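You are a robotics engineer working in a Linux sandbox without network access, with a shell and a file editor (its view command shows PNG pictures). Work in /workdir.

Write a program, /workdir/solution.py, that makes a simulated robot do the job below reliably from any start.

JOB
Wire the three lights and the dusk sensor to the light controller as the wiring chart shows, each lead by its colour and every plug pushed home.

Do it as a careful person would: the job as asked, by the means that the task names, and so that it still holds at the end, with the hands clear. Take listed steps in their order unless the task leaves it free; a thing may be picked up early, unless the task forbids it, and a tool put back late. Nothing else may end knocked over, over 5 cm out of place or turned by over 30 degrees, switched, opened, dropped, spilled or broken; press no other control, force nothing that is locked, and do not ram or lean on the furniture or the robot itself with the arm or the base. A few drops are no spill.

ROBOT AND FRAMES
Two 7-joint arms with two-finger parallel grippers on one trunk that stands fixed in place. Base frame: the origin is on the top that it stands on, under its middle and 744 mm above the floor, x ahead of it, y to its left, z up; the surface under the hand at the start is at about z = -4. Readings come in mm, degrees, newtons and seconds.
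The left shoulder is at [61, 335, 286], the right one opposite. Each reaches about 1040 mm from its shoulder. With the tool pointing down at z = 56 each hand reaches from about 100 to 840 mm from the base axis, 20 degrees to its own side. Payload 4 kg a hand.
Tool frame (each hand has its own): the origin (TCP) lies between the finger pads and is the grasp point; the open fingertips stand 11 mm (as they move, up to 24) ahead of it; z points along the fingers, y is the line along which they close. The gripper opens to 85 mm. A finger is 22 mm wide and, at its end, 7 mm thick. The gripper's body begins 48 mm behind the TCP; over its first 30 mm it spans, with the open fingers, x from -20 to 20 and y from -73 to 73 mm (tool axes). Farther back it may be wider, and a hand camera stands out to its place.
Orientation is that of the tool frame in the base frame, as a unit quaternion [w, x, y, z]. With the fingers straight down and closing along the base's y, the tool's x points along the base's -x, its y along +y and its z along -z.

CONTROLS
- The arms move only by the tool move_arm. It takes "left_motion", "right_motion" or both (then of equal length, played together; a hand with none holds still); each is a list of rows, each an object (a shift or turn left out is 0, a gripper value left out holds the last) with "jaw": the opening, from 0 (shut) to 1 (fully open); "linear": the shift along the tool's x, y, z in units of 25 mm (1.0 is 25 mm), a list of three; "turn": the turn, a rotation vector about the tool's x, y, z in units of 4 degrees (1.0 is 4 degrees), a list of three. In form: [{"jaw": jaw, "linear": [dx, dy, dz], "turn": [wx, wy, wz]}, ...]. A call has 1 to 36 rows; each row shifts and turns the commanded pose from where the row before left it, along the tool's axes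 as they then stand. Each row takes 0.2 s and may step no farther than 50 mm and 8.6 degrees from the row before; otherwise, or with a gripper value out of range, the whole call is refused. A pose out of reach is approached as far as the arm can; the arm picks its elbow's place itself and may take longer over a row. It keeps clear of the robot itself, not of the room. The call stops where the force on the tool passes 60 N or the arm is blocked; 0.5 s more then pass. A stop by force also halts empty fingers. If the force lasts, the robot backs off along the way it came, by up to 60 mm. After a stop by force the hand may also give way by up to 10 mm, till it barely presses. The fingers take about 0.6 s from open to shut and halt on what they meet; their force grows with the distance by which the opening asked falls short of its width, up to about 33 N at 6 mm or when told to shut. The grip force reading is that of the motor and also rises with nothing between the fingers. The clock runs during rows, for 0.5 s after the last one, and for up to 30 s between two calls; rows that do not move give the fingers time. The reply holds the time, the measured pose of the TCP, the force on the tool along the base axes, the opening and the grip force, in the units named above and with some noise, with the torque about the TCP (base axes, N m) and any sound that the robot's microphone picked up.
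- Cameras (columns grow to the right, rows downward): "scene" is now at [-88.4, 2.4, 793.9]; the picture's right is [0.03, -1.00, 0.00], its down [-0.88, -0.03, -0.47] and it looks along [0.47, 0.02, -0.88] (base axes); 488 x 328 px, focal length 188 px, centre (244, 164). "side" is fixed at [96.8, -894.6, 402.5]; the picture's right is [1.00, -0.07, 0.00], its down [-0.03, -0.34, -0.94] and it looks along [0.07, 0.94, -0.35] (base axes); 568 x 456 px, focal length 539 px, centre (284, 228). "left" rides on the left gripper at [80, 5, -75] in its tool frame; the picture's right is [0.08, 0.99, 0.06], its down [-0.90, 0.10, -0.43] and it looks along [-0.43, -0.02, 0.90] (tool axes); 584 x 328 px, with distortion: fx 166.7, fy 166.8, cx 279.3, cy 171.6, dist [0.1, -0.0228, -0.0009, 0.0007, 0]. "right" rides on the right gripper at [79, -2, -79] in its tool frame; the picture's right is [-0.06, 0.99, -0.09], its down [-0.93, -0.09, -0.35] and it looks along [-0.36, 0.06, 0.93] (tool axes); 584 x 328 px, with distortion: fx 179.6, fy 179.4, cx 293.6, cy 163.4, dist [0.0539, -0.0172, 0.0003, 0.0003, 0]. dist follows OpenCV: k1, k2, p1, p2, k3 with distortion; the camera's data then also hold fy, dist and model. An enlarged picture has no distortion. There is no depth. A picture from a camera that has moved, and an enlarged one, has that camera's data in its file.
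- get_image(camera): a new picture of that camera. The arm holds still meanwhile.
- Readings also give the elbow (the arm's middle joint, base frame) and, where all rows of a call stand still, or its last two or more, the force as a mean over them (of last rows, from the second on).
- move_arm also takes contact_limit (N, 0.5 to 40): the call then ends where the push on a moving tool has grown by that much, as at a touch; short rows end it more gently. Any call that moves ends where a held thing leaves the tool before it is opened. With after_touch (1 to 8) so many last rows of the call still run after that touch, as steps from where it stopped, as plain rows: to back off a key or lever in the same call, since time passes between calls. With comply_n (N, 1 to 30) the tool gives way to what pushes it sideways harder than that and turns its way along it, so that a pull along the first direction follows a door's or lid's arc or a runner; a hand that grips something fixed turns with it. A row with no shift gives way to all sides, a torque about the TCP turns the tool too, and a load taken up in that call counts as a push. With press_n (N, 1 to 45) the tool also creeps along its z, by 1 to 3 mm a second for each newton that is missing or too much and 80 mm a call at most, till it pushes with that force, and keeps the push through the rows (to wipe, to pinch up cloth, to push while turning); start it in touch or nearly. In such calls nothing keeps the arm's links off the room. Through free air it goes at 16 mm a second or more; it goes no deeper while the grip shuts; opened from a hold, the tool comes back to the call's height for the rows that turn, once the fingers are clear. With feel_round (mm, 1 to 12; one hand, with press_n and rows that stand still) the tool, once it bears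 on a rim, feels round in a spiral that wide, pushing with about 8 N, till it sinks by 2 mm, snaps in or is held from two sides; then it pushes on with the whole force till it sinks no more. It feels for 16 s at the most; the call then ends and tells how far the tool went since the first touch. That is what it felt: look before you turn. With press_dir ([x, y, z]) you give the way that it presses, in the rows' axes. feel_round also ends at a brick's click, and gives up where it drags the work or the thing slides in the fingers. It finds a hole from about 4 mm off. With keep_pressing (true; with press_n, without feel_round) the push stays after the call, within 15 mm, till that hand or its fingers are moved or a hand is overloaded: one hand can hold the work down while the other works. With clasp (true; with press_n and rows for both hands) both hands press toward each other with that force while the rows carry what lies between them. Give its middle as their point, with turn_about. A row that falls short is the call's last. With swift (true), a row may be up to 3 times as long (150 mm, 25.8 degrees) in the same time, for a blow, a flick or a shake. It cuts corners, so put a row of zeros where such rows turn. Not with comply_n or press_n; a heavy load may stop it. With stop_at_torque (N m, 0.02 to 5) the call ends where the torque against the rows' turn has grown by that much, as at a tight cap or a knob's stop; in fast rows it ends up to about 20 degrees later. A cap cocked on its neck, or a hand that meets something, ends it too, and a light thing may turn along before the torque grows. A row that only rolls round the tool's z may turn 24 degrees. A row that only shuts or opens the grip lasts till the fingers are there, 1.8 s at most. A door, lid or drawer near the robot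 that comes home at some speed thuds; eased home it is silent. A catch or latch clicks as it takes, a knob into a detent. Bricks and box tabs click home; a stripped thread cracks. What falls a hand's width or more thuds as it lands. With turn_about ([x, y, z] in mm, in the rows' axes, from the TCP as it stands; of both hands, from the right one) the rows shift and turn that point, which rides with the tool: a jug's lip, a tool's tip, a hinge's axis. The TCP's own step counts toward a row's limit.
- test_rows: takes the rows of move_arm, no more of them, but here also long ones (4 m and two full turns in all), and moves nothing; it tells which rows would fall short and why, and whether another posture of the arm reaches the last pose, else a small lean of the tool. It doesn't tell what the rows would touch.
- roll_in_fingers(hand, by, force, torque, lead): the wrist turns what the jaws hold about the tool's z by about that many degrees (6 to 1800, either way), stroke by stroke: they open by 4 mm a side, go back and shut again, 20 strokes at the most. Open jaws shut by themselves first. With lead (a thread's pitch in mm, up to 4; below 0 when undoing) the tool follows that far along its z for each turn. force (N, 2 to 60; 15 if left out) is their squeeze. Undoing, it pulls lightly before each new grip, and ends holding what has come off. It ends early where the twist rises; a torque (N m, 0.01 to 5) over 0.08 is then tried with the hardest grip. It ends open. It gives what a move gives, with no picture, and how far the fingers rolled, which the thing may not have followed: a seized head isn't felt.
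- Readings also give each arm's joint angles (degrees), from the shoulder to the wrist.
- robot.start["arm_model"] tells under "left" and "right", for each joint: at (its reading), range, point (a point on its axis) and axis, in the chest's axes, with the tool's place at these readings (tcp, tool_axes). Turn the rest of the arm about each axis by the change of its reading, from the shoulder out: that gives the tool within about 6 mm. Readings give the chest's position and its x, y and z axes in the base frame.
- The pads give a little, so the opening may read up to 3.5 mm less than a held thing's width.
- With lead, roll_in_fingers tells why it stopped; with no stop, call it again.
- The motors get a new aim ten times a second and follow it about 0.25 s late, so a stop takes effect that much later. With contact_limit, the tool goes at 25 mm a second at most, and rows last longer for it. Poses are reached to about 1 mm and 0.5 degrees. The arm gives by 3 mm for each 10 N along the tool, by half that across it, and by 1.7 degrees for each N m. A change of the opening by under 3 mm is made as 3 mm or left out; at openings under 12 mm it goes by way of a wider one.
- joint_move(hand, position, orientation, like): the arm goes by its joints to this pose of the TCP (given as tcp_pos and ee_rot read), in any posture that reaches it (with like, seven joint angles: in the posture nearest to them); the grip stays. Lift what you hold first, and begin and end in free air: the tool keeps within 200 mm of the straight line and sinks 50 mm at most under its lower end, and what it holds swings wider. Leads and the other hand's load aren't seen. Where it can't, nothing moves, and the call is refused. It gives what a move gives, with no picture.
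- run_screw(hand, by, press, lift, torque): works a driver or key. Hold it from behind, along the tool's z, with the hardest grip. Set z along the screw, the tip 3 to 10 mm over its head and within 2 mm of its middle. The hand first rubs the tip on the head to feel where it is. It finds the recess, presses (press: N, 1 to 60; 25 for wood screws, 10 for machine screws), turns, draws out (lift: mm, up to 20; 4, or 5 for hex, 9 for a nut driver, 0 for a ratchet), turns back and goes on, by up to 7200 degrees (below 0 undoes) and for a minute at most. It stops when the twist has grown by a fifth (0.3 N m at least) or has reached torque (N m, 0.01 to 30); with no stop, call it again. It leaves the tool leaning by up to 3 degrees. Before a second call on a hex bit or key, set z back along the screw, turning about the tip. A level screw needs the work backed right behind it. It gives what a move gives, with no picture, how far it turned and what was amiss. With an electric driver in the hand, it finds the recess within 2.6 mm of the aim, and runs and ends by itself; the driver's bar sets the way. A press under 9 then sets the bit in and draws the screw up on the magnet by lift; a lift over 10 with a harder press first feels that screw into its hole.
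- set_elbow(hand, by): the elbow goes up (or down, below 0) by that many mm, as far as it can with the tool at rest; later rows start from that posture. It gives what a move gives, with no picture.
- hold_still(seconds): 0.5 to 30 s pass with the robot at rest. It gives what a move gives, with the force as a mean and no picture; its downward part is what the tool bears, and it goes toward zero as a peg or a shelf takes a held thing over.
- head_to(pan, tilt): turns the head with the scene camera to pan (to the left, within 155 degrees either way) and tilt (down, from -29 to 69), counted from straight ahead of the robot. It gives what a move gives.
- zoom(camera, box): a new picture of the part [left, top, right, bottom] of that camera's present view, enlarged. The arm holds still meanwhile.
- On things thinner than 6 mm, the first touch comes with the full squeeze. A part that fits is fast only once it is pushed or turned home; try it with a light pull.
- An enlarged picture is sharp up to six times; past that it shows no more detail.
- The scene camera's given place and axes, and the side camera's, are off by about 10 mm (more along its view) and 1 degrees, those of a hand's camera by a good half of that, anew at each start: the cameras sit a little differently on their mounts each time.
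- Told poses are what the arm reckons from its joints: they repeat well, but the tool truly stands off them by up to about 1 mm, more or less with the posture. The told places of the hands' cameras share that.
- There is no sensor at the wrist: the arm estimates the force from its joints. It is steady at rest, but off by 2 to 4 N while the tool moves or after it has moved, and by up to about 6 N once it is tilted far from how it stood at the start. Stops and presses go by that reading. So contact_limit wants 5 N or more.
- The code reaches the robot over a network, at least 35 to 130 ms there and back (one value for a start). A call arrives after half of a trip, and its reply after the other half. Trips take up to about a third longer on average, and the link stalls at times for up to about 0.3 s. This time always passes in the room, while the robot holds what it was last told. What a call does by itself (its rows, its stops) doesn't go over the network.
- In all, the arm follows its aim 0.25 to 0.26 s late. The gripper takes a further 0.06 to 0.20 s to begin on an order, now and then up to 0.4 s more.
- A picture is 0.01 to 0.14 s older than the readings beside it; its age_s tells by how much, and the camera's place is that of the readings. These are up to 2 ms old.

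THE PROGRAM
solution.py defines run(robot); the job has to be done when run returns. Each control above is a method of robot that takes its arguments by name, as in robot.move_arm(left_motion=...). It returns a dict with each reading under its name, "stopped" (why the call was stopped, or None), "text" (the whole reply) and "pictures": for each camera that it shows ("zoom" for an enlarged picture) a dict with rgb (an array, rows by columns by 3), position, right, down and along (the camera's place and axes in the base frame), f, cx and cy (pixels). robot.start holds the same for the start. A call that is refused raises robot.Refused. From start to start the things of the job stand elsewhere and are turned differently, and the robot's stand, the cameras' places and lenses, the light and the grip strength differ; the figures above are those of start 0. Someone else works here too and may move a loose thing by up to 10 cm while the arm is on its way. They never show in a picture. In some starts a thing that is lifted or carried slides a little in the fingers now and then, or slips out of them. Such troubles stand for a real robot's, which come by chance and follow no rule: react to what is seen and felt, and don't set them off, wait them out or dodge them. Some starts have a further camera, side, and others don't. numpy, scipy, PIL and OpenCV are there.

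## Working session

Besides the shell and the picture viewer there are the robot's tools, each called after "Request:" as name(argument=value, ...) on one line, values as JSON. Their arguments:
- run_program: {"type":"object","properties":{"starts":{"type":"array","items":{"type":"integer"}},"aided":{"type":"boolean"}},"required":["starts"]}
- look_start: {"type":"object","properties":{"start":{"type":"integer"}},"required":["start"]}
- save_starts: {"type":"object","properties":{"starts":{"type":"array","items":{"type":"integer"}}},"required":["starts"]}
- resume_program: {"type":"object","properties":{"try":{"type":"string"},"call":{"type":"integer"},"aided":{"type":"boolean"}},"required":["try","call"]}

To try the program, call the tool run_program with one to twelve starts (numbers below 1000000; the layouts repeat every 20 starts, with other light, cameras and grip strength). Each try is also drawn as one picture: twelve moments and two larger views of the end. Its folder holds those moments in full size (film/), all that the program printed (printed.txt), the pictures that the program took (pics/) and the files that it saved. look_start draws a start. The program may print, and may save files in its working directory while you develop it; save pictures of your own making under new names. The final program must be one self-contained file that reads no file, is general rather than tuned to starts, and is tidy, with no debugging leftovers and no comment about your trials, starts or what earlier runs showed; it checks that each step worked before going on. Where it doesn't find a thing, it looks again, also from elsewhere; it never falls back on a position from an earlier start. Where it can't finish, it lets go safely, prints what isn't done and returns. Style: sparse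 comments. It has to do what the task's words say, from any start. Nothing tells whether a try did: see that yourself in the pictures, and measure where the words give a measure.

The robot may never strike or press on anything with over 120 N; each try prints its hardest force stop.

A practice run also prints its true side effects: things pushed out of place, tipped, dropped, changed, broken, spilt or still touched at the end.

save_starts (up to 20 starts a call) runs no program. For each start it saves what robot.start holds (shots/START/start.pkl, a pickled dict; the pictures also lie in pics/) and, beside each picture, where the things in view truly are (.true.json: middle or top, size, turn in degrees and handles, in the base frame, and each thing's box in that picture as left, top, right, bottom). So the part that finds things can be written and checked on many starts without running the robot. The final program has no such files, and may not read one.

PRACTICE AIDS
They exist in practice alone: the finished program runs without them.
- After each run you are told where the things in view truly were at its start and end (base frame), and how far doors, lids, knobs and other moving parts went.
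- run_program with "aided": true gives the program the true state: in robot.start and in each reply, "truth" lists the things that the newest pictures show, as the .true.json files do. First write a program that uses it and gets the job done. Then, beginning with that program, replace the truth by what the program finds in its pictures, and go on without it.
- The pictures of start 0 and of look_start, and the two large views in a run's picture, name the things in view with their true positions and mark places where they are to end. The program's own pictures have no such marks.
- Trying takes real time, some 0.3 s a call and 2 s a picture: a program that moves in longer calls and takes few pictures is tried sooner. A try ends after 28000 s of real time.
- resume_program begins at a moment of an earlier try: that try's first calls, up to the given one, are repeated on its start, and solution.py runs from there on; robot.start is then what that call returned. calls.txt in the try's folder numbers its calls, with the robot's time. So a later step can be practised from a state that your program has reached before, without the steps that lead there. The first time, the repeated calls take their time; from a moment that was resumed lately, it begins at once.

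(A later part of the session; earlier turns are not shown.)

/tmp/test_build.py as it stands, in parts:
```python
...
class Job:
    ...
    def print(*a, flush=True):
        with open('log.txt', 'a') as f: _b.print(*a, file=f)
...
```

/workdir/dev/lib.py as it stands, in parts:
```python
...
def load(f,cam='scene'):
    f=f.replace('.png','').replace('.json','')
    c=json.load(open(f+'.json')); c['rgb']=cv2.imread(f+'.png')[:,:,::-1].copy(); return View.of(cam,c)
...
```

Request:
run_program(starts=[510,511,512,513,514,515,516,517,518,519])

```text
start 510: the program ran to its end; ended at 711 s after 512 calls; force stops 0; side effects: none; picture: runs/034_start510/film.png
truly, at the start (base frame, mm): red lead middle [146.0, -21.0, -2.0]; red plug middle [168.0, 231.0, 2.0], turned -70.0 degrees; red plug middle [189.0, -288.0, 2.0], turned -89.0 degrees; blue lead middle [106.0, -30.0, -3.0]; blue plug middle [22.0, 209.0, 2.0], turned -82.0 degrees; blue plug middle [135.0, -296.0, 2.0], turned -52.0 degrees; yellow lead middle [191.0, 135.0, -3.0]; yellow plug middle [220.0, 403.0, 2.0], turned -78.0 degrees; yellow plug middle [116.0, -126.0, 2.0], turned -136.0 degrees; white lead middle [247.0, 107.0, -2.0]; white plug middle [168.0, 346.0, 2.0], turned -47.0 degrees; white plug middle [218.0, -154.0, 2.0], turned -111.0 degrees; wiring chart middle [545.0, 58.0, 137.0], turned -90.0 degrees; lamp carton middle [627.0, 506.0, 36.0], turned -127.0 degrees
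truly, at the end (base frame, mm): red lead middle [174.0, 172.0, 8.0]; red plug middle [318.0, 230.0, 33.0], turned -34.0 degrees; red plug middle [310.0, 107.0, 33.0], turned -95.0 degrees; blue lead middle [192.0, 206.0, 12.0]; blue plug middle [325.0, 349.0, 33.0], turned 86.0 degrees; blue plug middle [307.0, 56.0, 34.0], turned -52.0 degrees; yellow lead middle [177.0, -152.0, 8.0]; yellow plug middle [304.0, 4.0, 33.0], turned 85.0 degrees; yellow plug middle [286.0, -289.0, 33.0], turned 89.0 degrees; white lead middle [175.0, -116.0, 11.0]; white plug middle [301.0, -47.0, 33.0], turned -27.0 degrees; white plug middle [293.0, -170.0, 33.0], turned 171.0 degrees
chart: {'red': ('A', 'STEP'), 'blue': ('B', 'POST'), 'yellow': ('C', 'SENSOR'), 'white': ('D', 'SPOT')}
white is in SPOT
white is in D
red is in STEP
red is in A
yellow is in SENSOR
yellow is in C
blue is in POST
blue is in B
done: all eight plugs are home

start 511: the program ran to its end; ended at 1433 s after 1033 calls; force stops 0; side effects: none; picture: runs/034_start511/film.png
truly, at the start (base frame, mm): red lead middle [267.0, -61.0, -5.0]; red plug middle [228.0, 205.0, 0.0], turned -71.0 degrees; red plug middle [267.0, -325.0, 0.0], turned 113.0 degrees; blue lead middle [124.0, -296.0, -5.0]; blue plug middle [62.0, -31.0, 0.0], turned -160.0 degrees; blue plug middle [163.0, -565.0, 0.0], turned -61.0 degrees; yellow lead middle [161.0, -108.0, -5.0]; yellow plug middle [124.0, 145.0, 0.0], turned -66.0 degrees; yellow plug middle [164.0, -376.0, 0.0], turned -101.0 degrees; white lead middle [180.0, -185.0, -5.0]; white plug middle [201.0, 79.0, 0.0], turned -101.0 degrees; white plug middle [212.0, -451.0, 0.0], turned -69.0 degrees; wiring chart middle [543.0, -114.0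, 117.0], turned -87.0 degrees; tie carton middle [638.0, -666.0, 57.0], turned 149.0 degrees
truly, at the end (base frame, mm): red lead middle [165.0, -54.0, 6.0]; red plug middle [285.0, 34.0, 31.0], turned 46.0 degrees; red plug middle [298.0, -88.0, 31.0], turned -134.0 degrees; blue lead middle [161.0, -6.0, 10.0]; blue plug middle [272.0, 153.0, 31.0], turned 94.0 degrees; blue plug middle [304.0, -140.0, 31.0], turned -89.0 degrees; yellow lead middle [203.0, -333.0, 6.0]; yellow plug middle [309.0, -191.0, 31.0], turned 24.0 degrees; yellow plug middle [341.0, -484.0, 31.0], turned 98.0 degrees; white lead middle [187.0, -282.0, 6.0]; white plug middle [315.0, -242.0, 31.0], turned -66.0 degrees; white plug middle [328.0, -364.0, 31.0], turned 98.0 degrees
chart: {'red': ('A', 'STEP'), 'blue': ('B', 'POST'), 'yellow': ('C', 'SENSOR'), 'white': ('D', 'SPOT')}
white is in SPOT
white is in D
red is in STEP
red is in A
yellow is in SENSOR
another cord lies against the yellow one
yellow is in C
a cord lies over the blue plug
the blue plug was not gripped well
blue is in POST
blue is in B
done: all eight plugs are home

start 512: the program ran to its end; ended at 918 s after 632 calls; force stops 0; side effects: none; picture: runs/034_start512/film.png
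truly, at the start (base frame, mm): red lead middle [244.0, 36.0, -3.0]; red plug middle [181.0, 299.0, 1.0], turned -33.0 degrees; red plug middle [297.0, -229.0, 1.0], turned -85.0 degrees; blue lead middle [231.0, -137.0, -4.0]; blue plug middle [219.0, 134.0, 1.0], turned -94.0 degrees; blue plug middle [249.0, -408.0, 1.0], turned -80.0 degrees; yellow lead middle [241.0, 107.0, -2.0]; yellow plug middle [279.0, 371.0, 1.0], turned -117.0 degrees; yellow plug middle [173.0, -153.0, 1.0], turned -164.0 degrees; white lead middle [245.0, -51.0, -3.0]; white plug middle [281.0, 220.0, 1.0], turned 45.0 degrees; white plug middle [204.0, -320.0, 1.0], turned 146.0 degrees; wiring chart middle [564.0, 38.0, 121.0], turned -80.0 degrees; lamp carton middle [556.0, 514.0, 40.0], turned -24.0 degrees; tie carton middle [654.0, -528.0, 19.0], turned -118.0 degrees
truly, at the end (base frame, mm): red lead middle [215.0, 192.0, 9.0]; red plug middle [312.0, 195.0, 31.0], turned -17.0 degrees; red plug middle [321.0, 70.0, 31.0], turned 94.0 degrees; blue lead middle [202.0, 185.0, 8.0]; blue plug middle [304.0, 315.0, 31.0], turned 92.0 degrees; blue plug middle [324.0, 20.0, 32.0], turned 9.0 degrees; yellow lead middle [214.0, -171.0, 6.0]; yellow plug middle [327.0, -29.0, 31.0], turned 36.0 degrees; yellow plug middle [347.0, -324.0, 31.0], turned 102.0 degrees; white lead middle [215.0, -110.0, 12.0]; white plug middle [331.0, -78.0, 31.0], turned -88.0 degrees; white plug middle [339.0, -204.0, 31.0], turned 177.0 degrees
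chart: {'red': ('A', 'STEP'), 'blue': ('B', 'POST'), 'yellow': ('C', 'SENSOR'), 'white': ('D', 'SPOT')}
yellow is in SENSOR
yellow is in C
white is in SPOT
white is in D
red is in STEP
red is in A
blue is in POST
blue is in B
done: all eight plugs are home

start 513: the program ran to its end; ended at 1606 s after 1032 calls; force stops 0; side effects: none; picture: runs/034_start513/film.png
truly, at the start (base frame, mm): red lead middle [194.0, 283.0, -4.0]; red plug middle [249.0, 548.0, 2.0], turned 77.0 degrees; red plug middle [174.0, 10.0, 2.0], turned -106.0 degrees; blue lead middle [119.0, 51.0, -4.0]; blue plug middle [124.0, 298.0, 2.0], turned -176.0 degrees; blue plug middle [147.0, -213.0, 2.0], turned -90.0 degrees; yellow lead middle [150.0, 212.0, -4.0]; yellow plug middle [146.0, 487.0, 2.0], turned -91.0 degrees; yellow plug middle [165.0, -63.0, 2.0], turned -131.0 degrees; white lead middle [235.0, 176.0, -4.0]; white plug middle [300.0, 419.0, 2.0], turned -173.0 degrees; white plug middle [273.0, -90.0, 2.0], turned -69.0 degrees; wiring chart middle [583.0, 104.0, 131.0], turned -95.0 degrees; lamp carton middle [634.0, 625.0, 36.0], turned -58.0 degrees
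truly, at the end (base frame, mm): red lead middle [214.0, 231.0, 15.0]; red plug middle [319.0, 368.0, 35.0], turned 86.0 degrees; red plug middle [309.0, 250.0, 36.0], turned -86.0 degrees; blue lead middle [200.0, 362.0, 21.0]; blue plug middle [329.0, 488.0, 35.0], turned -92.0 degrees; blue plug middle [305.0, 197.0, 36.0], turned -6.0 degrees; yellow lead middle [163.0, 6.0, 8.0]; yellow plug middle [301.0, 142.0, 35.0], turned 13.0 degrees; yellow plug middle [279.0, -150.0, 35.0], turned 177.0 degrees; white lead middle [166.0, -18.0, 14.0]; white plug middle [297.0, 87.0, 36.0], turned 93.0 degrees; white plug middle [288.0, -30.0, 36.0], turned -60.0 degrees
chart: {'red': ('A', 'STEP'), 'blue': ('B', 'POST'), 'yellow': ('C', 'SENSOR'), 'white': ('D', 'SPOT')}
the white plug was not gripped well
red is in STEP
a cord lies over the red plug
red is in A
the white cord was not gripped well
blue is in POST
blue is in B
yellow is in SENSOR
yellow is in C
the white cord was not gripped well
white is in SPOT
a cord lies over the white plug
white is in D
done: all eight plugs are home

start 514: the program ran to its end; ended at 1210 s after 759 calls; force stops 0; side effects: none; picture: runs/034_start514/film.png
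truly, at the start (base frame, mm): red lead middle [315.0, 265.0, -3.0]; red plug middle [510.0, 460.0, 3.0], turned -130.0 degrees; red plug middle [120.0, 71.0, 3.0], turned -126.0 degrees; blue lead middle [207.0, 321.0, -3.0]; blue plug middle [367.0, 508.0, 3.0], turned -127.0 degrees; blue plug middle [-44.0, 232.0, 3.0], turned -165.0 degrees; yellow lead middle [181.0, 202.0, -3.0]; yellow plug middle [370.0, 399.0, 3.0], turned -160.0 degrees; yellow plug middle [-35.0, 90.0, 3.0], turned -176.0 degrees; white lead middle [300.0, 162.0, -3.0]; white plug middle [477.0, 369.0, 3.0], turned -134.0 degrees; white plug middle [111.0, -27.0, 3.0], turned 98.0 degrees; wiring chart middle [608.0, 53.0, 135.0], turned -135.0 degrees
truly, at the end (base frame, mm): red lead middle [395.0, 391.0, 8.0]; red plug middle [478.0, 309.0, 37.0], turned -12.0 degrees; red plug middle [397.0, 226.0, 36.0], turned 76.0 degrees; blue lead middle [390.0, 388.0, 14.0]; blue plug middle [562.0, 395.0, 37.0], turned -127.0 degrees; blue plug middle [359.0, 185.0, 38.0], turned 40.0 degrees; yellow lead middle [143.0, 128.0, 8.0]; yellow plug middle [320.0, 145.0, 38.0], turned -157.0 degrees; yellow plug middle [117.0, -65.0, 37.0], turned 45.0 degrees; white lead middle [143.0, 166.0, 11.0]; white plug middle [281.0, 105.0, 37.0], turned 44.0 degrees; white plug middle [201.0, 21.0, 37.0], turned -139.0 degrees
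chart: {'red': ('A', 'STEP'), 'blue': ('B', 'POST'), 'yellow': ('C', 'SENSOR'), 'white': ('D', 'SPOT')}
white is in SPOT
white is in D
red is in STEP
the left hand was stopped: stopped in row 3 (left hand): the force on the tool changed by as much as was asked; the commanded pose now lies on the row's line, as far along as the tool got
a cord lies over the red plug
red is in A
yellow is in SENSOR
the yellow plug was not gripped well
yellow is in C
blue is in POST
blue is in B
done: all eight plugs are home

start 515: the program ran to its end; ended at 1170 s after 736 calls; force stops 0; side effects: none; picture: runs/034_start515/film.png
truly, at the start (base frame, mm): red lead middle [404.0, 319.0, 2.0]; red plug middle [564.0, 522.0, 6.0], turned -95.0 degrees; red plug middle [241.0, 122.0, 6.0], turned -119.0 degrees; blue lead middle [135.0, 171.0, 1.0]; blue plug middle [319.0, 352.0, 6.0], turned -159.0 degrees; blue plug middle [-107.0, 84.0, 6.0], turned -119.0 degrees; yellow lead middle [282.0, 246.0, 2.0]; yellow plug middle [446.0, 456.0, 6.0], turned -78.0 degrees; yellow plug middle [68.0, 84.0, 6.0], turned 173.0 degrees; white lead middle [337.0, 252.0, 1.0]; white plug middle [533.0, 442.0, 6.0], turned -136.0 degrees; white plug middle [141.0, 63.0, 6.0], turned -130.0 degrees; wiring chart middle [463.0, -40.0, 132.0], turned -141.0 degrees
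truly, at the end (base frame, mm): red lead middle [421.0, 325.0, 19.0]; red plug middle [484.0, 303.0, 37.0], turned 102.0 degrees; red plug middle [394.0, 215.0, 37.0], turned 49.0 degrees; blue lead middle [416.0, 314.0, 10.0]; blue plug middle [569.0, 387.0, 37.0], turned -135.0 degrees; blue plug middle [359.0, 180.0, 37.0], turned -135.0 degrees; yellow lead middle [161.0, 138.0, 13.0]; yellow plug middle [323.0, 145.0, 37.0], turned 44.0 degrees; yellow plug middle [112.0, -61.0, 36.0], turned 45.0 degrees; white lead middle [236.0, 182.0, 18.0]; white plug middle [287.0, 110.0, 37.0], turned -130.0 degrees; white plug middle [198.0, 23.0, 36.0], turned 143.0 degrees
chart: {'red': ('A', 'STEP'), 'blue': ('B', 'POST'), 'yellow': ('C', 'SENSOR'), 'white': ('D', 'SPOT')}
red is in A
red is in STEP
white is in SPOT
the white plug has slid too far in the fingers
a cord lies over the white plug
white is in D
blue is in POST
blue is in B
yellow is in SENSOR
yellow is in C
done: all eight plugs are home

start 516: the program ran to its end; ended at 1270 s after 771 calls; force stops 0; side effects: none; picture: runs/034_start516/film.png
truly, at the start (base frame, mm): red lead middle [192.0, -292.0, 0.0]; red plug middle [159.0, -21.0, 5.0], turned -81.0 degrees; red plug middle [181.0, -561.0, 5.0], turned -106.0 degrees; blue lead middle [137.0, -282.0, 0.0]; blue plug middle [82.0, -36.0, 5.0], turned -73.0 degrees; blue plug middle [41.0, -524.0, 5.0], turned -83.0 degrees; yellow lead middle [177.0, -207.0, 1.0]; yellow plug middle [142.0, 59.0, 5.0], turned -52.0 degrees; yellow plug middle [162.0, -468.0, 5.0], turned -143.0 degrees; white lead middle [262.0, -228.0, 0.0]; white plug middle [231.0, 32.0, 5.0], turned -72.0 degrees; white plug middle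 [283.0, -470.0, 5.0], turned -85.0 degrees; wiring chart middle [545.0, -242.0, 139.0], turned -86.0 degrees
truly, at the end (base frame, mm): red lead middle [178.0, -106.0, 13.0]; red plug middle [288.0, -3.0, 39.0], turned 30.0 degrees; red plug middle [292.0, -120.0, 39.0], turned 96.0 degrees; blue lead middle [165.0, -19.0, 15.0]; blue plug middle [284.0, 117.0, 39.0], turned 90.0 degrees; blue plug middle [293.0, -176.0, 39.0], turned -87.0 degrees; yellow lead middle [187.0, -350.0, 13.0]; yellow plug middle [295.0, -230.0, 39.0], turned 80.0 degrees; yellow plug middle [305.0, -522.0, 39.0], turned -98.0 degrees; white lead middle [198.0, -277.0, 18.0]; white plug middle [297.0, -286.0, 39.0], turned -36.0 degrees; white plug middle [302.0, -402.0, 39.0], turned 92.0 degrees
chart: {'red': ('A', 'STEP'), 'blue': ('B', 'POST'), 'yellow': ('C', 'SENSOR'), 'white': ('D', 'SPOT')}
the left hand finds no place to look from
the right hand finds no place to look from
white is in SPOT
white is in D
yellow is in C
yellow is in SENSOR
red is in STEP
red is in A
blue is in POST
blue is in B
done: all eight plugs are home

start 517: the program ran to its end; ended at 3996 s after 2323 calls; force stops 3, the hardest at 74 N; side effects: dl yellow lead b is still touched; dl yellow lead is still touched; picture: runs/034_start517/film.png
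truly, at the start (base frame, mm): red lead middle [159.0, -99.0, 3.0]; red plug middle [192.0, 170.0, 7.0], turned -74.0 degrees; red plug middle [128.0, -369.0, 7.0], turned 158.0 degrees; blue lead middle [9.0, -295.0, 2.0]; blue plug middle [111.0, -71.0, 7.0], turned -135.0 degrees; blue plug middle [80.0, -520.0, 7.0], turned -47.0 degrees; yellow lead middle [183.0, -41.0, 2.0]; yellow plug middle [159.0, 231.0, 7.0], turned -17.0 degrees; yellow plug middle [173.0, -310.0, 8.0], turned 166.0 degrees; white lead middle [158.0, -183.0, 2.0]; white plug middle [106.0, 84.0, 7.0], turned 179.0 degrees; white plug middle [180.0, -454.0, 7.0], turned -87.0 degrees; wiring chart middle [502.0, -221.0, 125.0], turned -92.0 degrees; lamp carton middle [501.0, 325.0, 41.0], turned -97.0 degrees
truly, at the end (base frame, mm): red lead middle [185.0, -90.0, 44.0]; red plug middle [228.0, 30.0, 38.0], turned -87.0 degrees; red plug middle [226.0, -94.0, 38.0], turned 167.0 degrees; blue lead middle [188.0, 32.0, 32.0]; blue plug middle [229.0, 151.0, 38.0], turned 88.0 degrees; blue plug middle [225.0, -144.0, 38.0], turned -173.0 degrees; yellow lead middle [121.0, -404.0, 223.0]; yellow plug middle [220.0, -489.0, 38.0], turned 88.0 degrees; yellow plug middle [5.0, -305.0, 311.0], turned -127.0 degrees; white lead middle [157.0, -213.0, 19.0]; white plug middle [224.0, -245.0, 38.0], turned -88.0 degrees; white plug middle [221.0, -370.0, 38.0], turned 90.0 degrees
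 is in SENSOR
yellow is in C
white is in SPOT
white is in D
the left arm was stopped: stopped (left hand): the arm was blocked; the commanded pose is now the measured one
the yellow cord is not in view
the left arm was stopped: stopped (left hand): the force on the tool passed its limit at 71 N (the readings are from after the stop); the commanded pose is now the measured one
the left arm was stopped: stopped (left hand): the force on the tool passed its limit at 74 N (the readings are from after the stop); the commanded pose is now the measured one
the left arm was stopped: stopped (left hand): the force on the tool passed its limit at 71 N (the readings are from after the stop); the commanded pose is now the measured one
the left arm was stopped: stopped (left hand): the arm was blocked; the commanded pose is now the measured one
the plug in SENSOR is not home
the plug in C is not home
the right hand finds no place to look from
the left hand finds no place to look from
no hand can look there
the yellow cord was not gripped well
the right hand finds no place to look from
the left hand finds no place to look from
no hand can look there
the yellow cord was not gripped well
the right hand finds no place to look from
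the left hand finds no place to look from
no hand can look there
the yellow cord was not gripped well
the right hand finds no place to look from
the left hand finds no place to look from
no hand can look there
another cord lies against the red one
the right hand finds no place to look from
the left hand finds no place to look from
no hand can look there
the yellow cord was not gripped well
the right hand finds no place to look from
the left hand finds no place to look from
no hand can look there
the yellow plug does not lie as it seemed to
the right hand finds no place to look from
the left hand finds no place to look from
no hand can look there
the right hand finds no place to look from
the left hand finds no place to look from
no hand can look there
another cord lies against the yellow one
the right hand does not get down there
a cord lies over the yellow plug
yellow is in SENSOR
the yellow cord is not in view
the yellow cord is not in view
no move was found
the yellow cord is not in view
the yellow cord is not in view
no move was found
the yellow cord is not in view
the yellow cord is not in view
the left hand finds no place to look from
the right hand finds no place to look from
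no hand can look there
no move was found
not done: no plug in C

start 518: the program ran to its end; ended at 3082 s after 1845 calls; force stops 0; side effects: none; picture: runs/034_start518/film.png
truly, at the start (base frame, mm): red lead middle [192.0, 153.0, -3.0]; red plug middle [129.0, 411.0, 0.0], turned -55.0 degrees; red plug middle [220.0, -112.0, 1.0], turned -64.0 degrees; blue lead middle [53.0, 5.0, -5.0]; blue plug middle [36.0, 260.0, 0.0], turned -93.0 degrees; blue plug middle [16.0, -244.0, 0.0], turned -104.0 degrees; yellow lead middle [209.0, 156.0, 0.0]; yellow plug middle [250.0, 421.0, 0.0], turned -113.0 degrees; yellow plug middle [139.0, -98.0, 1.0], turned -122.0 degrees; white lead middle [204.0, 44.0, -2.0]; white plug middle [258.0, 311.0, 0.0], turned 156.0 degrees; white plug middle [178.0, -226.0, 0.0], turned -169.0 degrees; lamp carton middle [606.0, 570.0, 38.0], turned -96.0 degrees; wiring chart middle [531.0, 120.0, 132.0], turned -95.0 degrees
truly, at the end (base frame, mm): red lead middle [213.0, 176.0, 17.0]; red plug middle [286.0, 278.0, 32.0], turned 84.0 degrees; red plug middle [274.0, 155.0, 31.0], turned 111.0 degrees; blue lead middle [222.0, 238.0, 36.0]; blue plug middle [270.0, 104.0, 32.0], turned -95.0 degrees; yellow lead middle [132.0, -92.0, 10.0]; yellow plug middle [265.0, 53.0, 31.0], turned 43.0 degrees; yellow plug middle [236.0, -240.0, 31.0], turned 98.0 degrees; white lead middle [147.0, -95.0, 18.0]; white plug middle [260.0, 2.0, 32.0], turned -92.0 degrees; white plug middle [247.0, -121.0, 31.0], turned -101.0 degrees
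chart: {'red': ('A', 'STEP'), 'blue': ('B', 'POST'), 'yellow': ('C', 'SENSOR'), 'white': ('D', 'SPOT')}
the blue plug has slid too far in the fingers
the blue plug has slid too far in the fingers
the right hand is held back
the red plug does not go into STEP
the red cord was not gripped well
the red cord was not gripped well
red is in STEP
red is in A
yellow is in SENSOR
yellow is in C
the left hand was stopped: stopped in row 3 (left hand): the force on the tool changed by as much as was asked; the commanded pose now lies on the row's line, as far along as the tool got
the left hand was stopped: stopped in row 2 (left hand): the force on the tool changed by as much as was asked; the commanded pose now lies on the row's line, as far along as the tool got
white is in SPOT
white is in D
the left hand is held back
the right hand is held back
blue is in POST
blue is in B
done: all eight plugs are home

start 519: the program ran to its end; ended at 775 s after 523 calls; force stops 0; side effects: none; picture: runs/034_start519/film.png
truly, at the start (base frame, mm): red lead middle [258.0, 61.0, 3.0]; red plug middle [278.0, 333.0, 7.0], turned -92.0 degrees; red plug middle [211.0, -206.0, 7.0], turned -98.0 degrees; blue lead middle [132.0, 19.0, 2.0]; blue plug middle [150.0, 282.0, 7.0], turned -65.0 degrees; blue plug middle [111.0, -243.0, 7.0], turned -108.0 degrees; yellow lead middle [172.0, 15.0, 2.0]; yellow plug middle [179.0, 285.0, 7.0], turned -71.0 degrees; yellow plug middle [180.0, -257.0, 7.0], turned -112.0 degrees; white lead middle [232.0, -122.0, 2.0]; white plug middle [237.0, 152.0, 7.0], turned -93.0 degrees; white plug middle [215.0, -395.0, 7.0], turned -91.0 degrees; wiring chart middle [564.0, 18.0, 135.0], turned -89.0 degrees; tie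 carton middle [619.0, -573.0, 23.0], turned -118.0 degrees
truly, at the end (base frame, mm): red lead middle [179.0, 109.0, 14.0]; red plug middle [320.0, 170.0, 40.0], turned 81.0 degrees; red plug middle [319.0, 50.0, 40.0], turned -138.0 degrees; blue lead middle [194.0, 143.0, 18.0]; blue plug middle [321.0, 290.0, 40.0], turned 87.0 degrees; blue plug middle [319.0, -3.0, 41.0], turned -9.0 degrees; yellow lead middle [192.0, -211.0, 15.0]; yellow plug middle [319.0, -57.0, 41.0], turned 160.0 degrees; yellow plug middle [317.0, -350.0, 40.0], turned 100.0 degrees; white lead middle [225.0, -252.0, 26.0]; white plug middle [318.0, -111.0, 40.0], turned 92.0 degrees; white plug middle [318.0, -230.0, 40.0], turned 97.0 degrees
chart: {'red': ('A', 'STEP'), 'blue': ('B', 'POST'), 'yellow': ('C', 'SENSOR'), 'white': ('D', 'SPOT')}
red is in STEP
red is in A
white is in SPOT
white is in D
yellow is in SENSOR
yellow is in C
blue is in POST
blue is in B
done: all eight plugs are home
```

View /workdir/runs/034_start517/film.png

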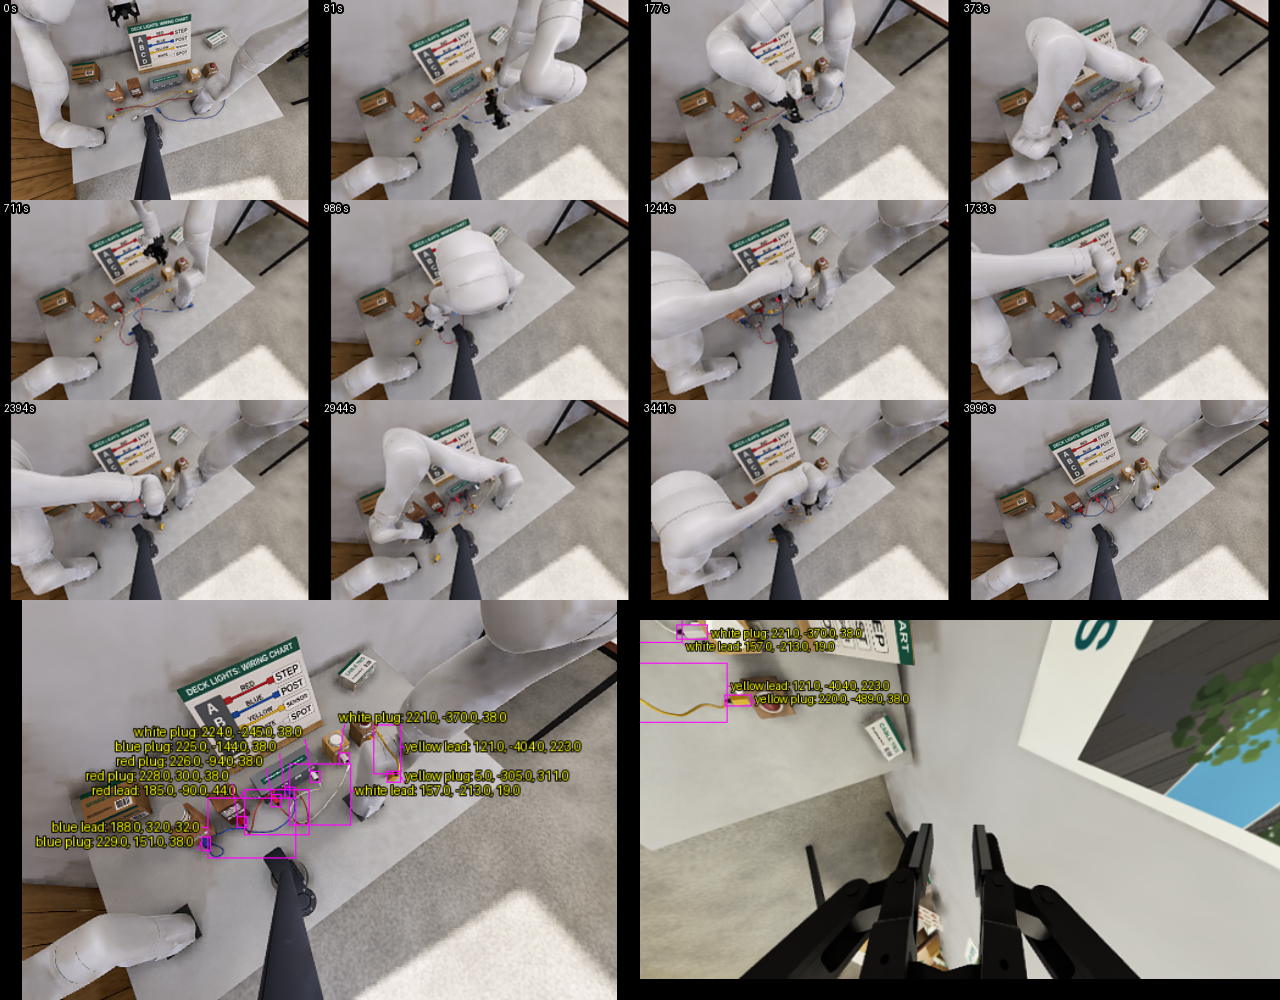

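View /workdir/runs/034_start518/film.png

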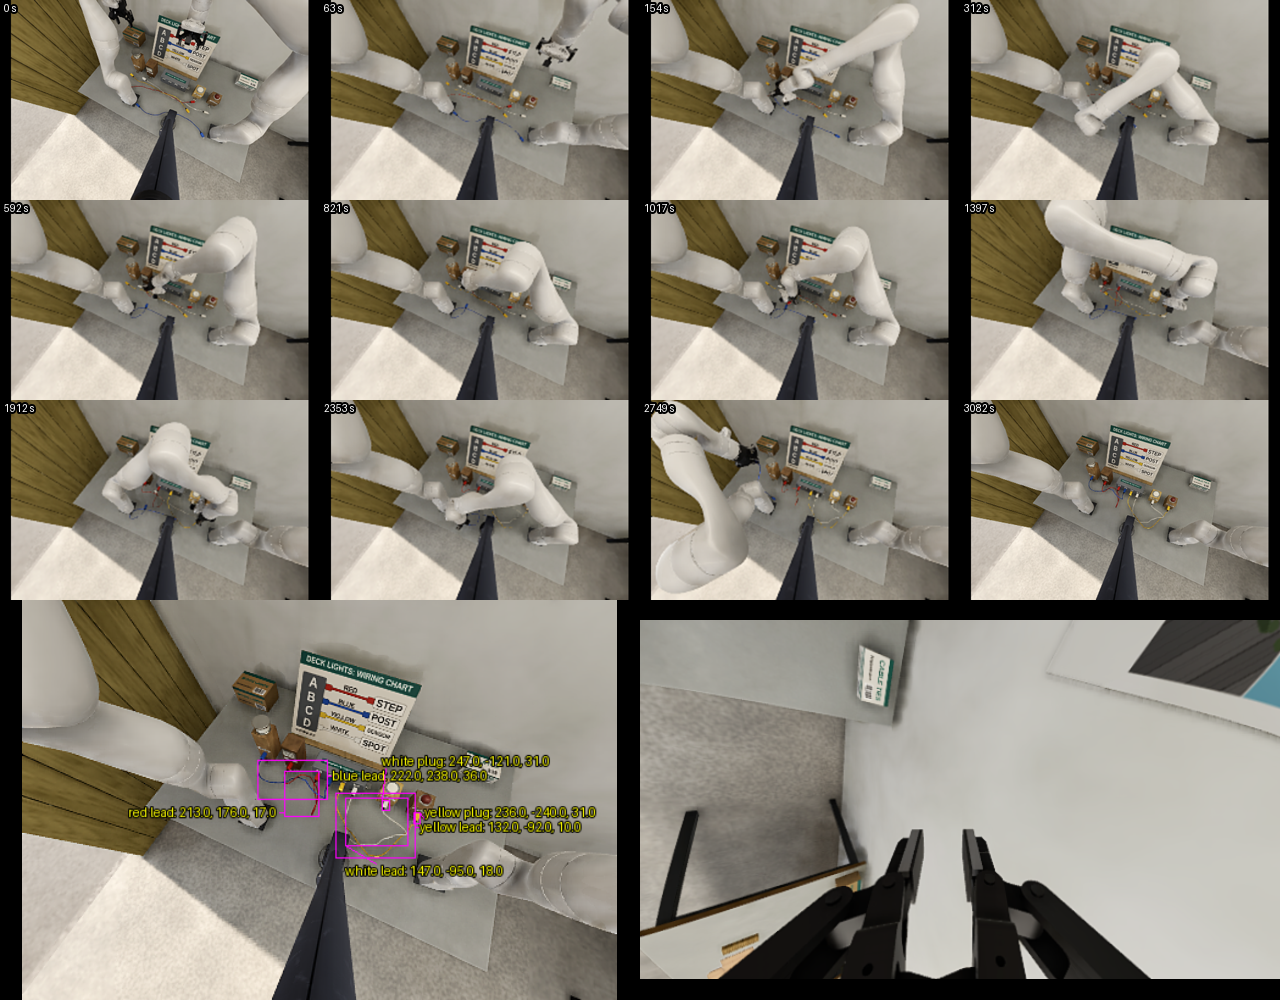

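```bash
cd /workdir; head -30 runs/034_start517/printed.txt | cut -c1-200; ls runs/034_start517/pics | wc -l; ls runs/034_start518/pics | tail -30
```

```text
chart: {'red': ('A', 'STEP'), 'blue': ('B', 'POST'), 'yellow': ('C', 'SENSOR'), 'white': ('D', 'SPOT')}
the left hand finds no place to look from
the left hand finds no place to look from
there is no room for the fingers
the blue cord was not gripped well
red is in STEP
red is in A
blue is in B
blue is in POST
yellow is in SENSOR
yellow is in C
white is in SPOT
white is in D
the left arm was stopped: stopped (left hand): the arm was blocked; the commanded pose is now the measured one
the yellow cord is not in view
the left arm was stopped: stopped (left hand): the force on the tool passed its limit at 71 N (the readings are from after the stop); the commanded pose is now the measured one
the left arm was stopped: stopped (left hand): the force on the tool passed its limit at 74 N (the readings are from after the stop); the commanded pose is now the measured one
the left arm was stopped: stopped (left hand): the force on the tool passed its limit at 71 N (the readings are from after the stop); the commanded pose is now the measured one
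the left arm was stopped: stopped (left hand): the arm was blocked; the commanded pose is now the measured one
the plug in SENSOR is not home
the plug in C is not home
the right hand finds no place to look from
the left hand finds no place to look from
no hand can look there
the yellow cord was not gripped well
the right hand finds no place to look from
the left hand finds no place to look from
no hand can look there
the yellow cord was not gripped well
the right hand finds no place to look from
1832
956_zoom.json
956_zoom.png
957_zoom.json
957_zoom.png
958_zoom.json
958_zoom.png
959_zoom.json
959_zoom.png
960_zoom.json
960_zoom.png
961_zoom.json
961_zoom.png
964_zoom.json
964_zoom.png
965_zoom.json
965_zoom.png
966_zoom.json
966_zoom.png
967_zoom.json
967_zoom.png
973_zoom.json
973_zoom.png
996_zoom.json
996_zoom.png
997_zoom.json
997_zoom.png
998_zoom.json
998_zoom.png
999_zoom.json
999_zoom.png
```

```bash
cd /workdir && ls runs/034_start518/pics | grep png | sort -n | tail -14; tail -22 runs/034_start518/calls.txt; cat dev/mont.py; python3 dev/mont.py 4 0.6 $(ls runs/034_start518/pics/*.png | sort -t/ -k4 -n | tail -8)
```

```text
1905_zoom.png
1906_zoom.png
1907_zoom.png
1908_zoom.png
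1911_zoom.png
1912_zoom.png
1915_zoom.png
1916_zoom.png
1917_zoom.png
1918_zoom.png
1919_zoom.png
1920_zoom.png
1921_zoom.png
1922_zoom.png
1823 3065.8 s zoom
1824 3065.9 s zoom
1825 3065.9 s zoom
1826 3066.0 s zoom
1827 3066.1 s zoom
1828 3066.1 s zoom
1829 3066.2 s zoom
1830 3066.2 s zoom
1831 3070.1 s joint_move
1832 3073.3 s joint_move
1833 3073.4 s zoom
1834 3073.4 s zoom
1835 3078.1 s joint_move
1836 3080.8 s joint_move
1837 3080.8 s zoom
1838 3081.0 s zoom
1839 3081.1 s zoom
1840 3081.3 s zoom
1841 3081.4 s zoom
1842 3081.5 s zoom
1843 3081.7 s zoom
1844 3081.8 s zoom
import sys, cv2, numpy as np
def montage(ims, cols=3, out='dev/m.png', labels=None, scale=1):
    ims=[cv2.resize(i,None,fx=scale,fy=scale,interpolation=cv2.INTER_AREA if scale<1 else cv2.INTER_CUBIC) for i in ims]
    H=max(i.shape[0] for i in ims); W=max(i.shape[1] for i in ims)
    rows=(len(ims)+cols-1)//cols
    M=np.zeros((rows*H,cols*W,3),np.uint8)
    for k,i in enumerate(ims):
        if i.ndim==2: i=cv2.cvtColor(i,cv2.COLOR_GRAY2BGR)
        r,c=divmod(k,cols); M[r*H:r*H+i.shape[0],c*W:c*W+i.shape[1]]=i
        if labels: cv2.putText(M,str(labels[k]),(c*W+3,r*H+14),0,0.45,(0,255,255),1)
    cv2.imwrite(out,M)
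if __name__=='__main__':
    cols=int(sys.argv[1]); scale=float(sys.argv[2]); fs=sys.argv[3:]
    montage([cv2.imread(f) for f in fs],cols,'/workdir/dev/m.png',[f.split('/')[-1][:-4] for f in fs],scale)
```

View /workdir/dev/m.png

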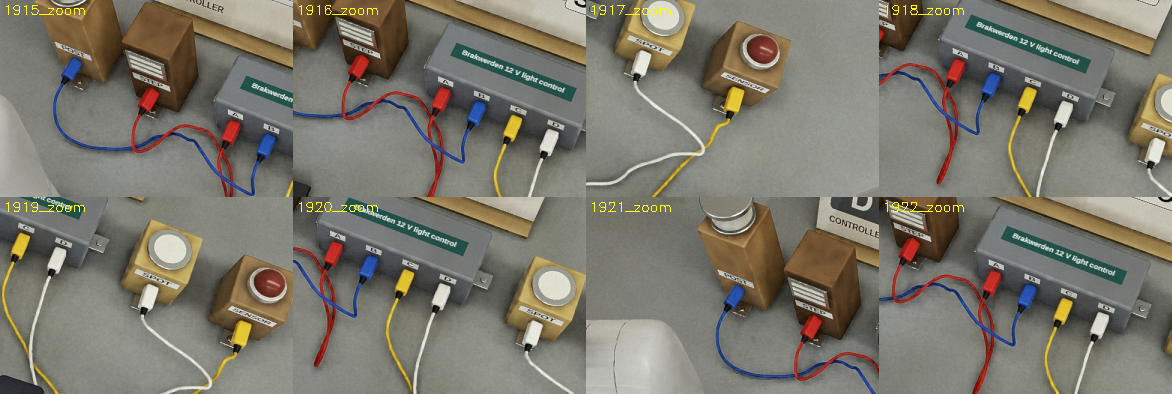

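```bash
cd /workdir && python3 - <<'EOF'
import glob, json, os, re
fs=sorted(glob.glob('runs/034_start517/pics/*.json'), key=lambda f:int(os.path.basename(f).split('_')[0]))
d=json.load(open(fs[500])); print({k:v for k,v in d.items()})
calls=[l.split() for l in open('runs/034_start517/calls.txt')]
zs=[c for c in calls if c[3]=='zoom']
zf=[f for f in fs if 'zoom' in f]
print(len(zs), len(zf))
last=None
for c,f in zip(zs,zf):
    d=json.load(open(f)); p=tuple(round(x) for x in d['position'])
    if p!=last and 1400<float(c[1])<2100: print(c[0],c[1],os.path.basename(f),p)
    last=p
EOF
sed -n 1030,1155p solution.py
```

```text
{'position': [-110.3, -36.4, 786.1], 'right': [-0.5904, -0.8071, 0.0], 'down': [-0.7514, 0.5496, -0.3651], 'along': [0.2946, -0.2155, -0.931], 'f': 827.6, 'cx': -109.6, 'cy': -117.6, 'age_s': 0.028}
910 910
825 1418.7 885_zoom.json (172, 32, 189)
848 1468.6 908_zoom.json (-110, -36, 786)
862 1477.5 922_zoom.json (172, -291, 207)
879 1502.5 940_zoom.json (258, -291, 118)
899 1538.6 960_zoom.json (-110, -36, 786)
913 1549.4 974_zoom.json (9, 160, 189)
931 1589.6 993_zoom.json (-110, -36, 786)
945 1596.9 1007_zoom.json (154, 5, 156)
967 1635.3 1029_zoom.json (85, -232, 93)
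985 1664.1 1048_zoom.json (-110, -36, 786)
998 1670.6 1061_zoom.json (228, -254, 278)
1002 1674.6 1065_zoom.json (216, -491, 277)
1003 1674.7 1066_zoom.json (216, -490, 277)
1004 1674.8 1067_zoom.json (217, -490, 277)
1009 1686.5 1072_zoom.json (25, -226, 194)
1046 1758.2 1110_zoom.json (-110, -36, 786)
1069 1774.0 1133_zoom.json (300, -568, 310)
1071 1777.4 1135_zoom.json (-110, -36, 786)
1074 1781.1 1138_zoom.json (311, -126, 309)
1077 1785.4 1141_zoom.json (-110, -36, 786)
1093 1803.7 1157_zoom.json (166, -181, 174)
1107 1833.3 1172_zoom.json (-110, -36, 786)
1121 1840.9 1186_zoom.json (252, -266, 213)
1122 1841.1 1187_zoom.json (253, -266, 213)
1128 1854.9 1193_zoom.json (186, -156, 142)
1142 1886.1 1207_zoom.json (-110, -36, 786)
1155 1891.2 1220_zoom.json (316, -418, 280)
1162 1937.0 1228_zoom.json (170, -272, 204)
1177 1972.9 1243_zoom.json (-110, -36, 786)
1190 1978.0 1256_zoom.json (305, -430, 277)
1196 1989.2 1262_zoom.json (230, -186, 194)
1203 2007.3 1269_zoom.json (-110, -36, 786)
1216 2012.5 1282_zoom.json (305, -430, 277)
1222 2026.0 1288_zoom.json (192, -204, 174)
1236 2056.7 1303_zoom.json (-110, -36, 786)
1249 2062.2 1316_zoom.json (304, -422, 277)
1255 2078.9 1322_zoom.json (181, -191, 174)
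        far, before = dijkstra((jumps + 5) * (jumps < 13) * free, indices=0, return_predecessors=True)
        return q[way_back(before, np.argmax(np.minimum(self.strength(q, way), force) - far / 25))[::-1]]

    def thread(self, poses):
        """Cost and postures of the easiest way through close poses without a jump."""
        space = self.rig.space(self.other)
        cost, ways = np.zeros(1), self.q[None, None]
        for k, pose in enumerate(poses):
            q = self.kin.postures(*pose, 4, 7)
            jump = cdist(q, ways[:, -1], 'chebyshev')
            total = cost + (np.where(jump < 32, jump ** 2 / 150, np.inf) if k else jump / 15)
            q, total = (part[np.isfinite(total.min(1))] for part in (q, total))
            if not len(q) or (room := self.link_clearance(q, hand_balls(*pose, 30), space)).max() <= 4:
                return np.inf, None
            cost = (total.min(1) + 2 * (self.strain(q) + 2 * np.maximum(35 - room, 0)) / len(poses))[room > 4]
            ways = np.concatenate([ways[total.argmin(1)], q[:, None]], 1)[room > 4]
        return cost.min(), ways[cost.argmin(), 1:]

    def above(self, q):
        """Postures that raise the tool step by step from a posture."""
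        p, R = self.kin.pose(q)
        steps = [q]
        for rise in (50, 110, 180, 260, 340):
            options = self.kin.postures(p + rise * Z, R)
            if len(options):
                steps.append(options[np.argmin(length(options - steps[-1]) + self.strain(options))])
        return np.array(steps)[1:]

    def route(self, goal, margin):
        """Postures from here to the goal whose straight joins are free, or None."""
        space, start, random = self.rig.space(self.other), self.q, self.random
        ends = np.array([start, goal])
        tight = self.leeway(ends, space)

        def passable(a, b):
            line = joint_line(a, b)
            wanted = (np.minimum(tight - 4, 12) + 1.5 * cdist(line, ends, 'chebyshev')).min(1)
            return (self.leeway(line, space) > np.minimum(wanted, margin)).all()

        if passable(start, goal):
            return [goal]
        vias = start + random.choice([0, 0.25, 0.5, 0.75, 1], (300, 1)) * (goal - start)
        vias[:, [1, 3]] = random.uniform([-25, 45], [35, 125], (300, 2))
        vias += random.normal(0, 1, vias.shape) * random.uniform(0, 40, (300, 1)) * [1, 0, 1, 0, 1, 1, 1]
        vias = np.vstack([*self.trail[-8:], self.above(start), self.above(goal), vias[self.kin.slack(vias) > 8]])
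        nodes = np.vstack([start, goal, vias[self.leeway(vias, space) > margin + 2][:140]])
        places = self.kin.pose(nodes)[0]
        cost = cdist(nodes, nodes, 'chebyshev') + 0.3 * cdist(nodes, nodes) + 0.1 * cdist(places, places) + 20
        sound = set()
        for _ in range(250):
            path = way_back(dijkstra(cost, indices=1, return_predecessors=True)[1], 0)
            if path[-1] != 1:
                break
            for a, b in zip(path, path[1:]):
                if (a, b) not in sound and not passable(nodes[a], nodes[b]):
                    alike = np.outer(*np.exp(-cdist(nodes[[a, b]], nodes) / 60))
                    cost += 30 * (alike + alike.T)
                    cost[a, b] = cost[b, a] = np.inf
                    break
                sound.add((a, b))
            else:
                return list(nodes[path[1:]])
        return None

    def hop(self, q, pose=None):
        p, R = pose or self.kin.pose(q)
        reply = self.rig.call('joint_move', hand=self.hand, position=p.tolist(), like=q.tolist(),
                              orientation=np.roll(Rotation.from_matrix(R).as_quat(), 1).tolist())
        self.aim = self.pose if reply['stopped'] else (p, R)
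        if reply['stopped']:
            raise Trouble(f'the {self.hand} arm was stopped: {reply["stopped"]}')

    def join(self, start, end, pose=None):
        """Goes straight from one posture to another, in pieces that the robot accepts and does not bend."""
        p = self.kin.pose(joint_line(start, end))[0]
        if len(p) < 13:
            return self.hop(end, pose)
        if length(p - np.linspace(p[0], p[-1], len(p))).max() < 140 and p[:, 2].min() > min(p[0, 2], p[-1, 2]) - 30:
            with suppress(Refusal):
                return self.hop(end, pose)
        self.join(start, (start + end) / 2)
        return self.join((start + end) / 2, end, pose)

    def get_clear(self):
        """Slides the hand up and out of a tight place; tells whether something held it back."""
        space, (p, R) = self.rig.space(self.other), self.pose
        steps = 70 * np.vstack([Z, *[spin(Z, np.arange(0, 360, 45)) @ spin(X, slant) @ Z for slant in (35, 65)]])
        room = np.minimum(self.rig.hand_clearance(np.linspace(p + 0 * steps, p + steps, 8), R, self.gap, space), 40)
        for k in np.argsort(-room.mean(0) - steps[:, 2] / 10):
            if room[:, k].min() >= min(room[0, k], 5) and self.kin.spans(p + steps[k], R):
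                return bool(self.slide(p + steps[k], R, contact_limit=9))
        return False

    def travel(self, goal, pose=None):
        """Goes through free air to a posture."""
        if np.abs(goal - self.q).max() < 5 and pose is None:
            return
        for _ in range(2):
            if self.leeway(self.q, self.rig.space(self.other)) < 12:
                self.get_clear()
        way = next(filter(None, (self.route(goal, margin) for margin in (25, 18, 10, 10, 10))), None)
        if not way:
            raise Trouble(f'the {self.hand} arm finds no free way')
        stops = [self.q] + way
        self.trail += stops
        for start, end in zip(stops, stops[1:-1]):
            self.join(start, end)
        self.join(stops[-2], goal, pose)

    def park(self):
        """Folds the arm up over its own foot, out of the way and out of the head camera's view."""
        signs = self.kin.signs
        shapes = [(swing, -15 * np.cos(np.radians(twist)), twist, 60, 0, 95, 0)
                  for swing in range(-160, 161, 20) for twist in (-60, 0, 60)]
        q = np.array(shapes) * signs
        q[:, [1, 3, 5]] *= signs[3]
        q[:, 6] = np.clip(self.q[6], -120, 120)
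        q = q[self.leeway(q, self.rig.space(self.other)) > 15]
        if not len(q):
            raise Trouble(f'the {self.hand} arm has no room to stand back')
        wanted = self.foot * [1, 1.35, 0] + [230, 0, 0]
        cost = np.abs(q - self.q).max(1) + length((self.kin.pose(q)[0] - wanted)[:, :2]) / 2 + np.abs(q[:, 2]) / 2
        self.travel(q[cost.argmin()])

    def rows(self, rows, **options):
        reply = self.rig.call('move_arm', **{f'{self.hand}_motion': rows}, **options)
```

```bash
cd /workdir && sed -n 996,1047p runs/034_start517/calls.txt | awk '{printf "%s:%s:%s  ", $1,$2,$4}'; P=runs/034_start517/pics; python3 dev/mont.py 3 0.75 $P/1061_zoom.png $P/1065_zoom.png $P/1072_zoom.png $P/111[0-9]_zoom.png
```

```text
996:1665.1:zoom  997:1670.5:joint_move  998:1670.6:zoom  999:1670.7:zoom  1000:1670.8:zoom  1001:1674.5:joint_move  1002:1674.6:zoom  1003:1674.7:zoom  1004:1674.8:zoom  1005:1679.6:joint_move  1006:1682.2:joint_move  1007:1685.2:joint_move  1008:1686.4:move_arm  1009:1686.5:zoom  1010:1687.7:move_arm  1011:1689.3:move_arm  1012:1690.9:move_arm  1013:1694.0:move_arm  1014:1694.8:move_arm  1015:1696.1:move_arm  1016:1698.6:move_arm  1017:1700.4:move_arm  1018:1703.0:move_arm  1019:1704.4:move_arm  1020:1707.7:move_arm  1021:1710.4:move_arm  1022:1712.6:move_arm  1023:1714.0:move_arm  1024:1715.6:move_arm  1025:1717.0:move_arm  1026:1718.7:move_arm  1027:1721.2:move_arm  1028:1723.4:move_arm  1029:1725.0:move_arm  1030:1727.4:move_arm  1031:1728.8:move_arm  1032:1730.4:move_arm  1033:1733.5:move_arm  1034:1735.8:move_arm  1035:1737.2:move_arm  1036:1739.6:move_arm  1037:1741.0:move_arm  1038:1743.6:move_arm  1039:1746.7:move_arm  1040:1748.9:move_arm  1041:1750.1:move_arm  1042:1752.6:move_arm  1043:1754.0:move_arm  1044:1756.4:move_arm  1045:1758.1:joint_move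  1046:1758.2:zoom  1047:1758.3:zoom  
```

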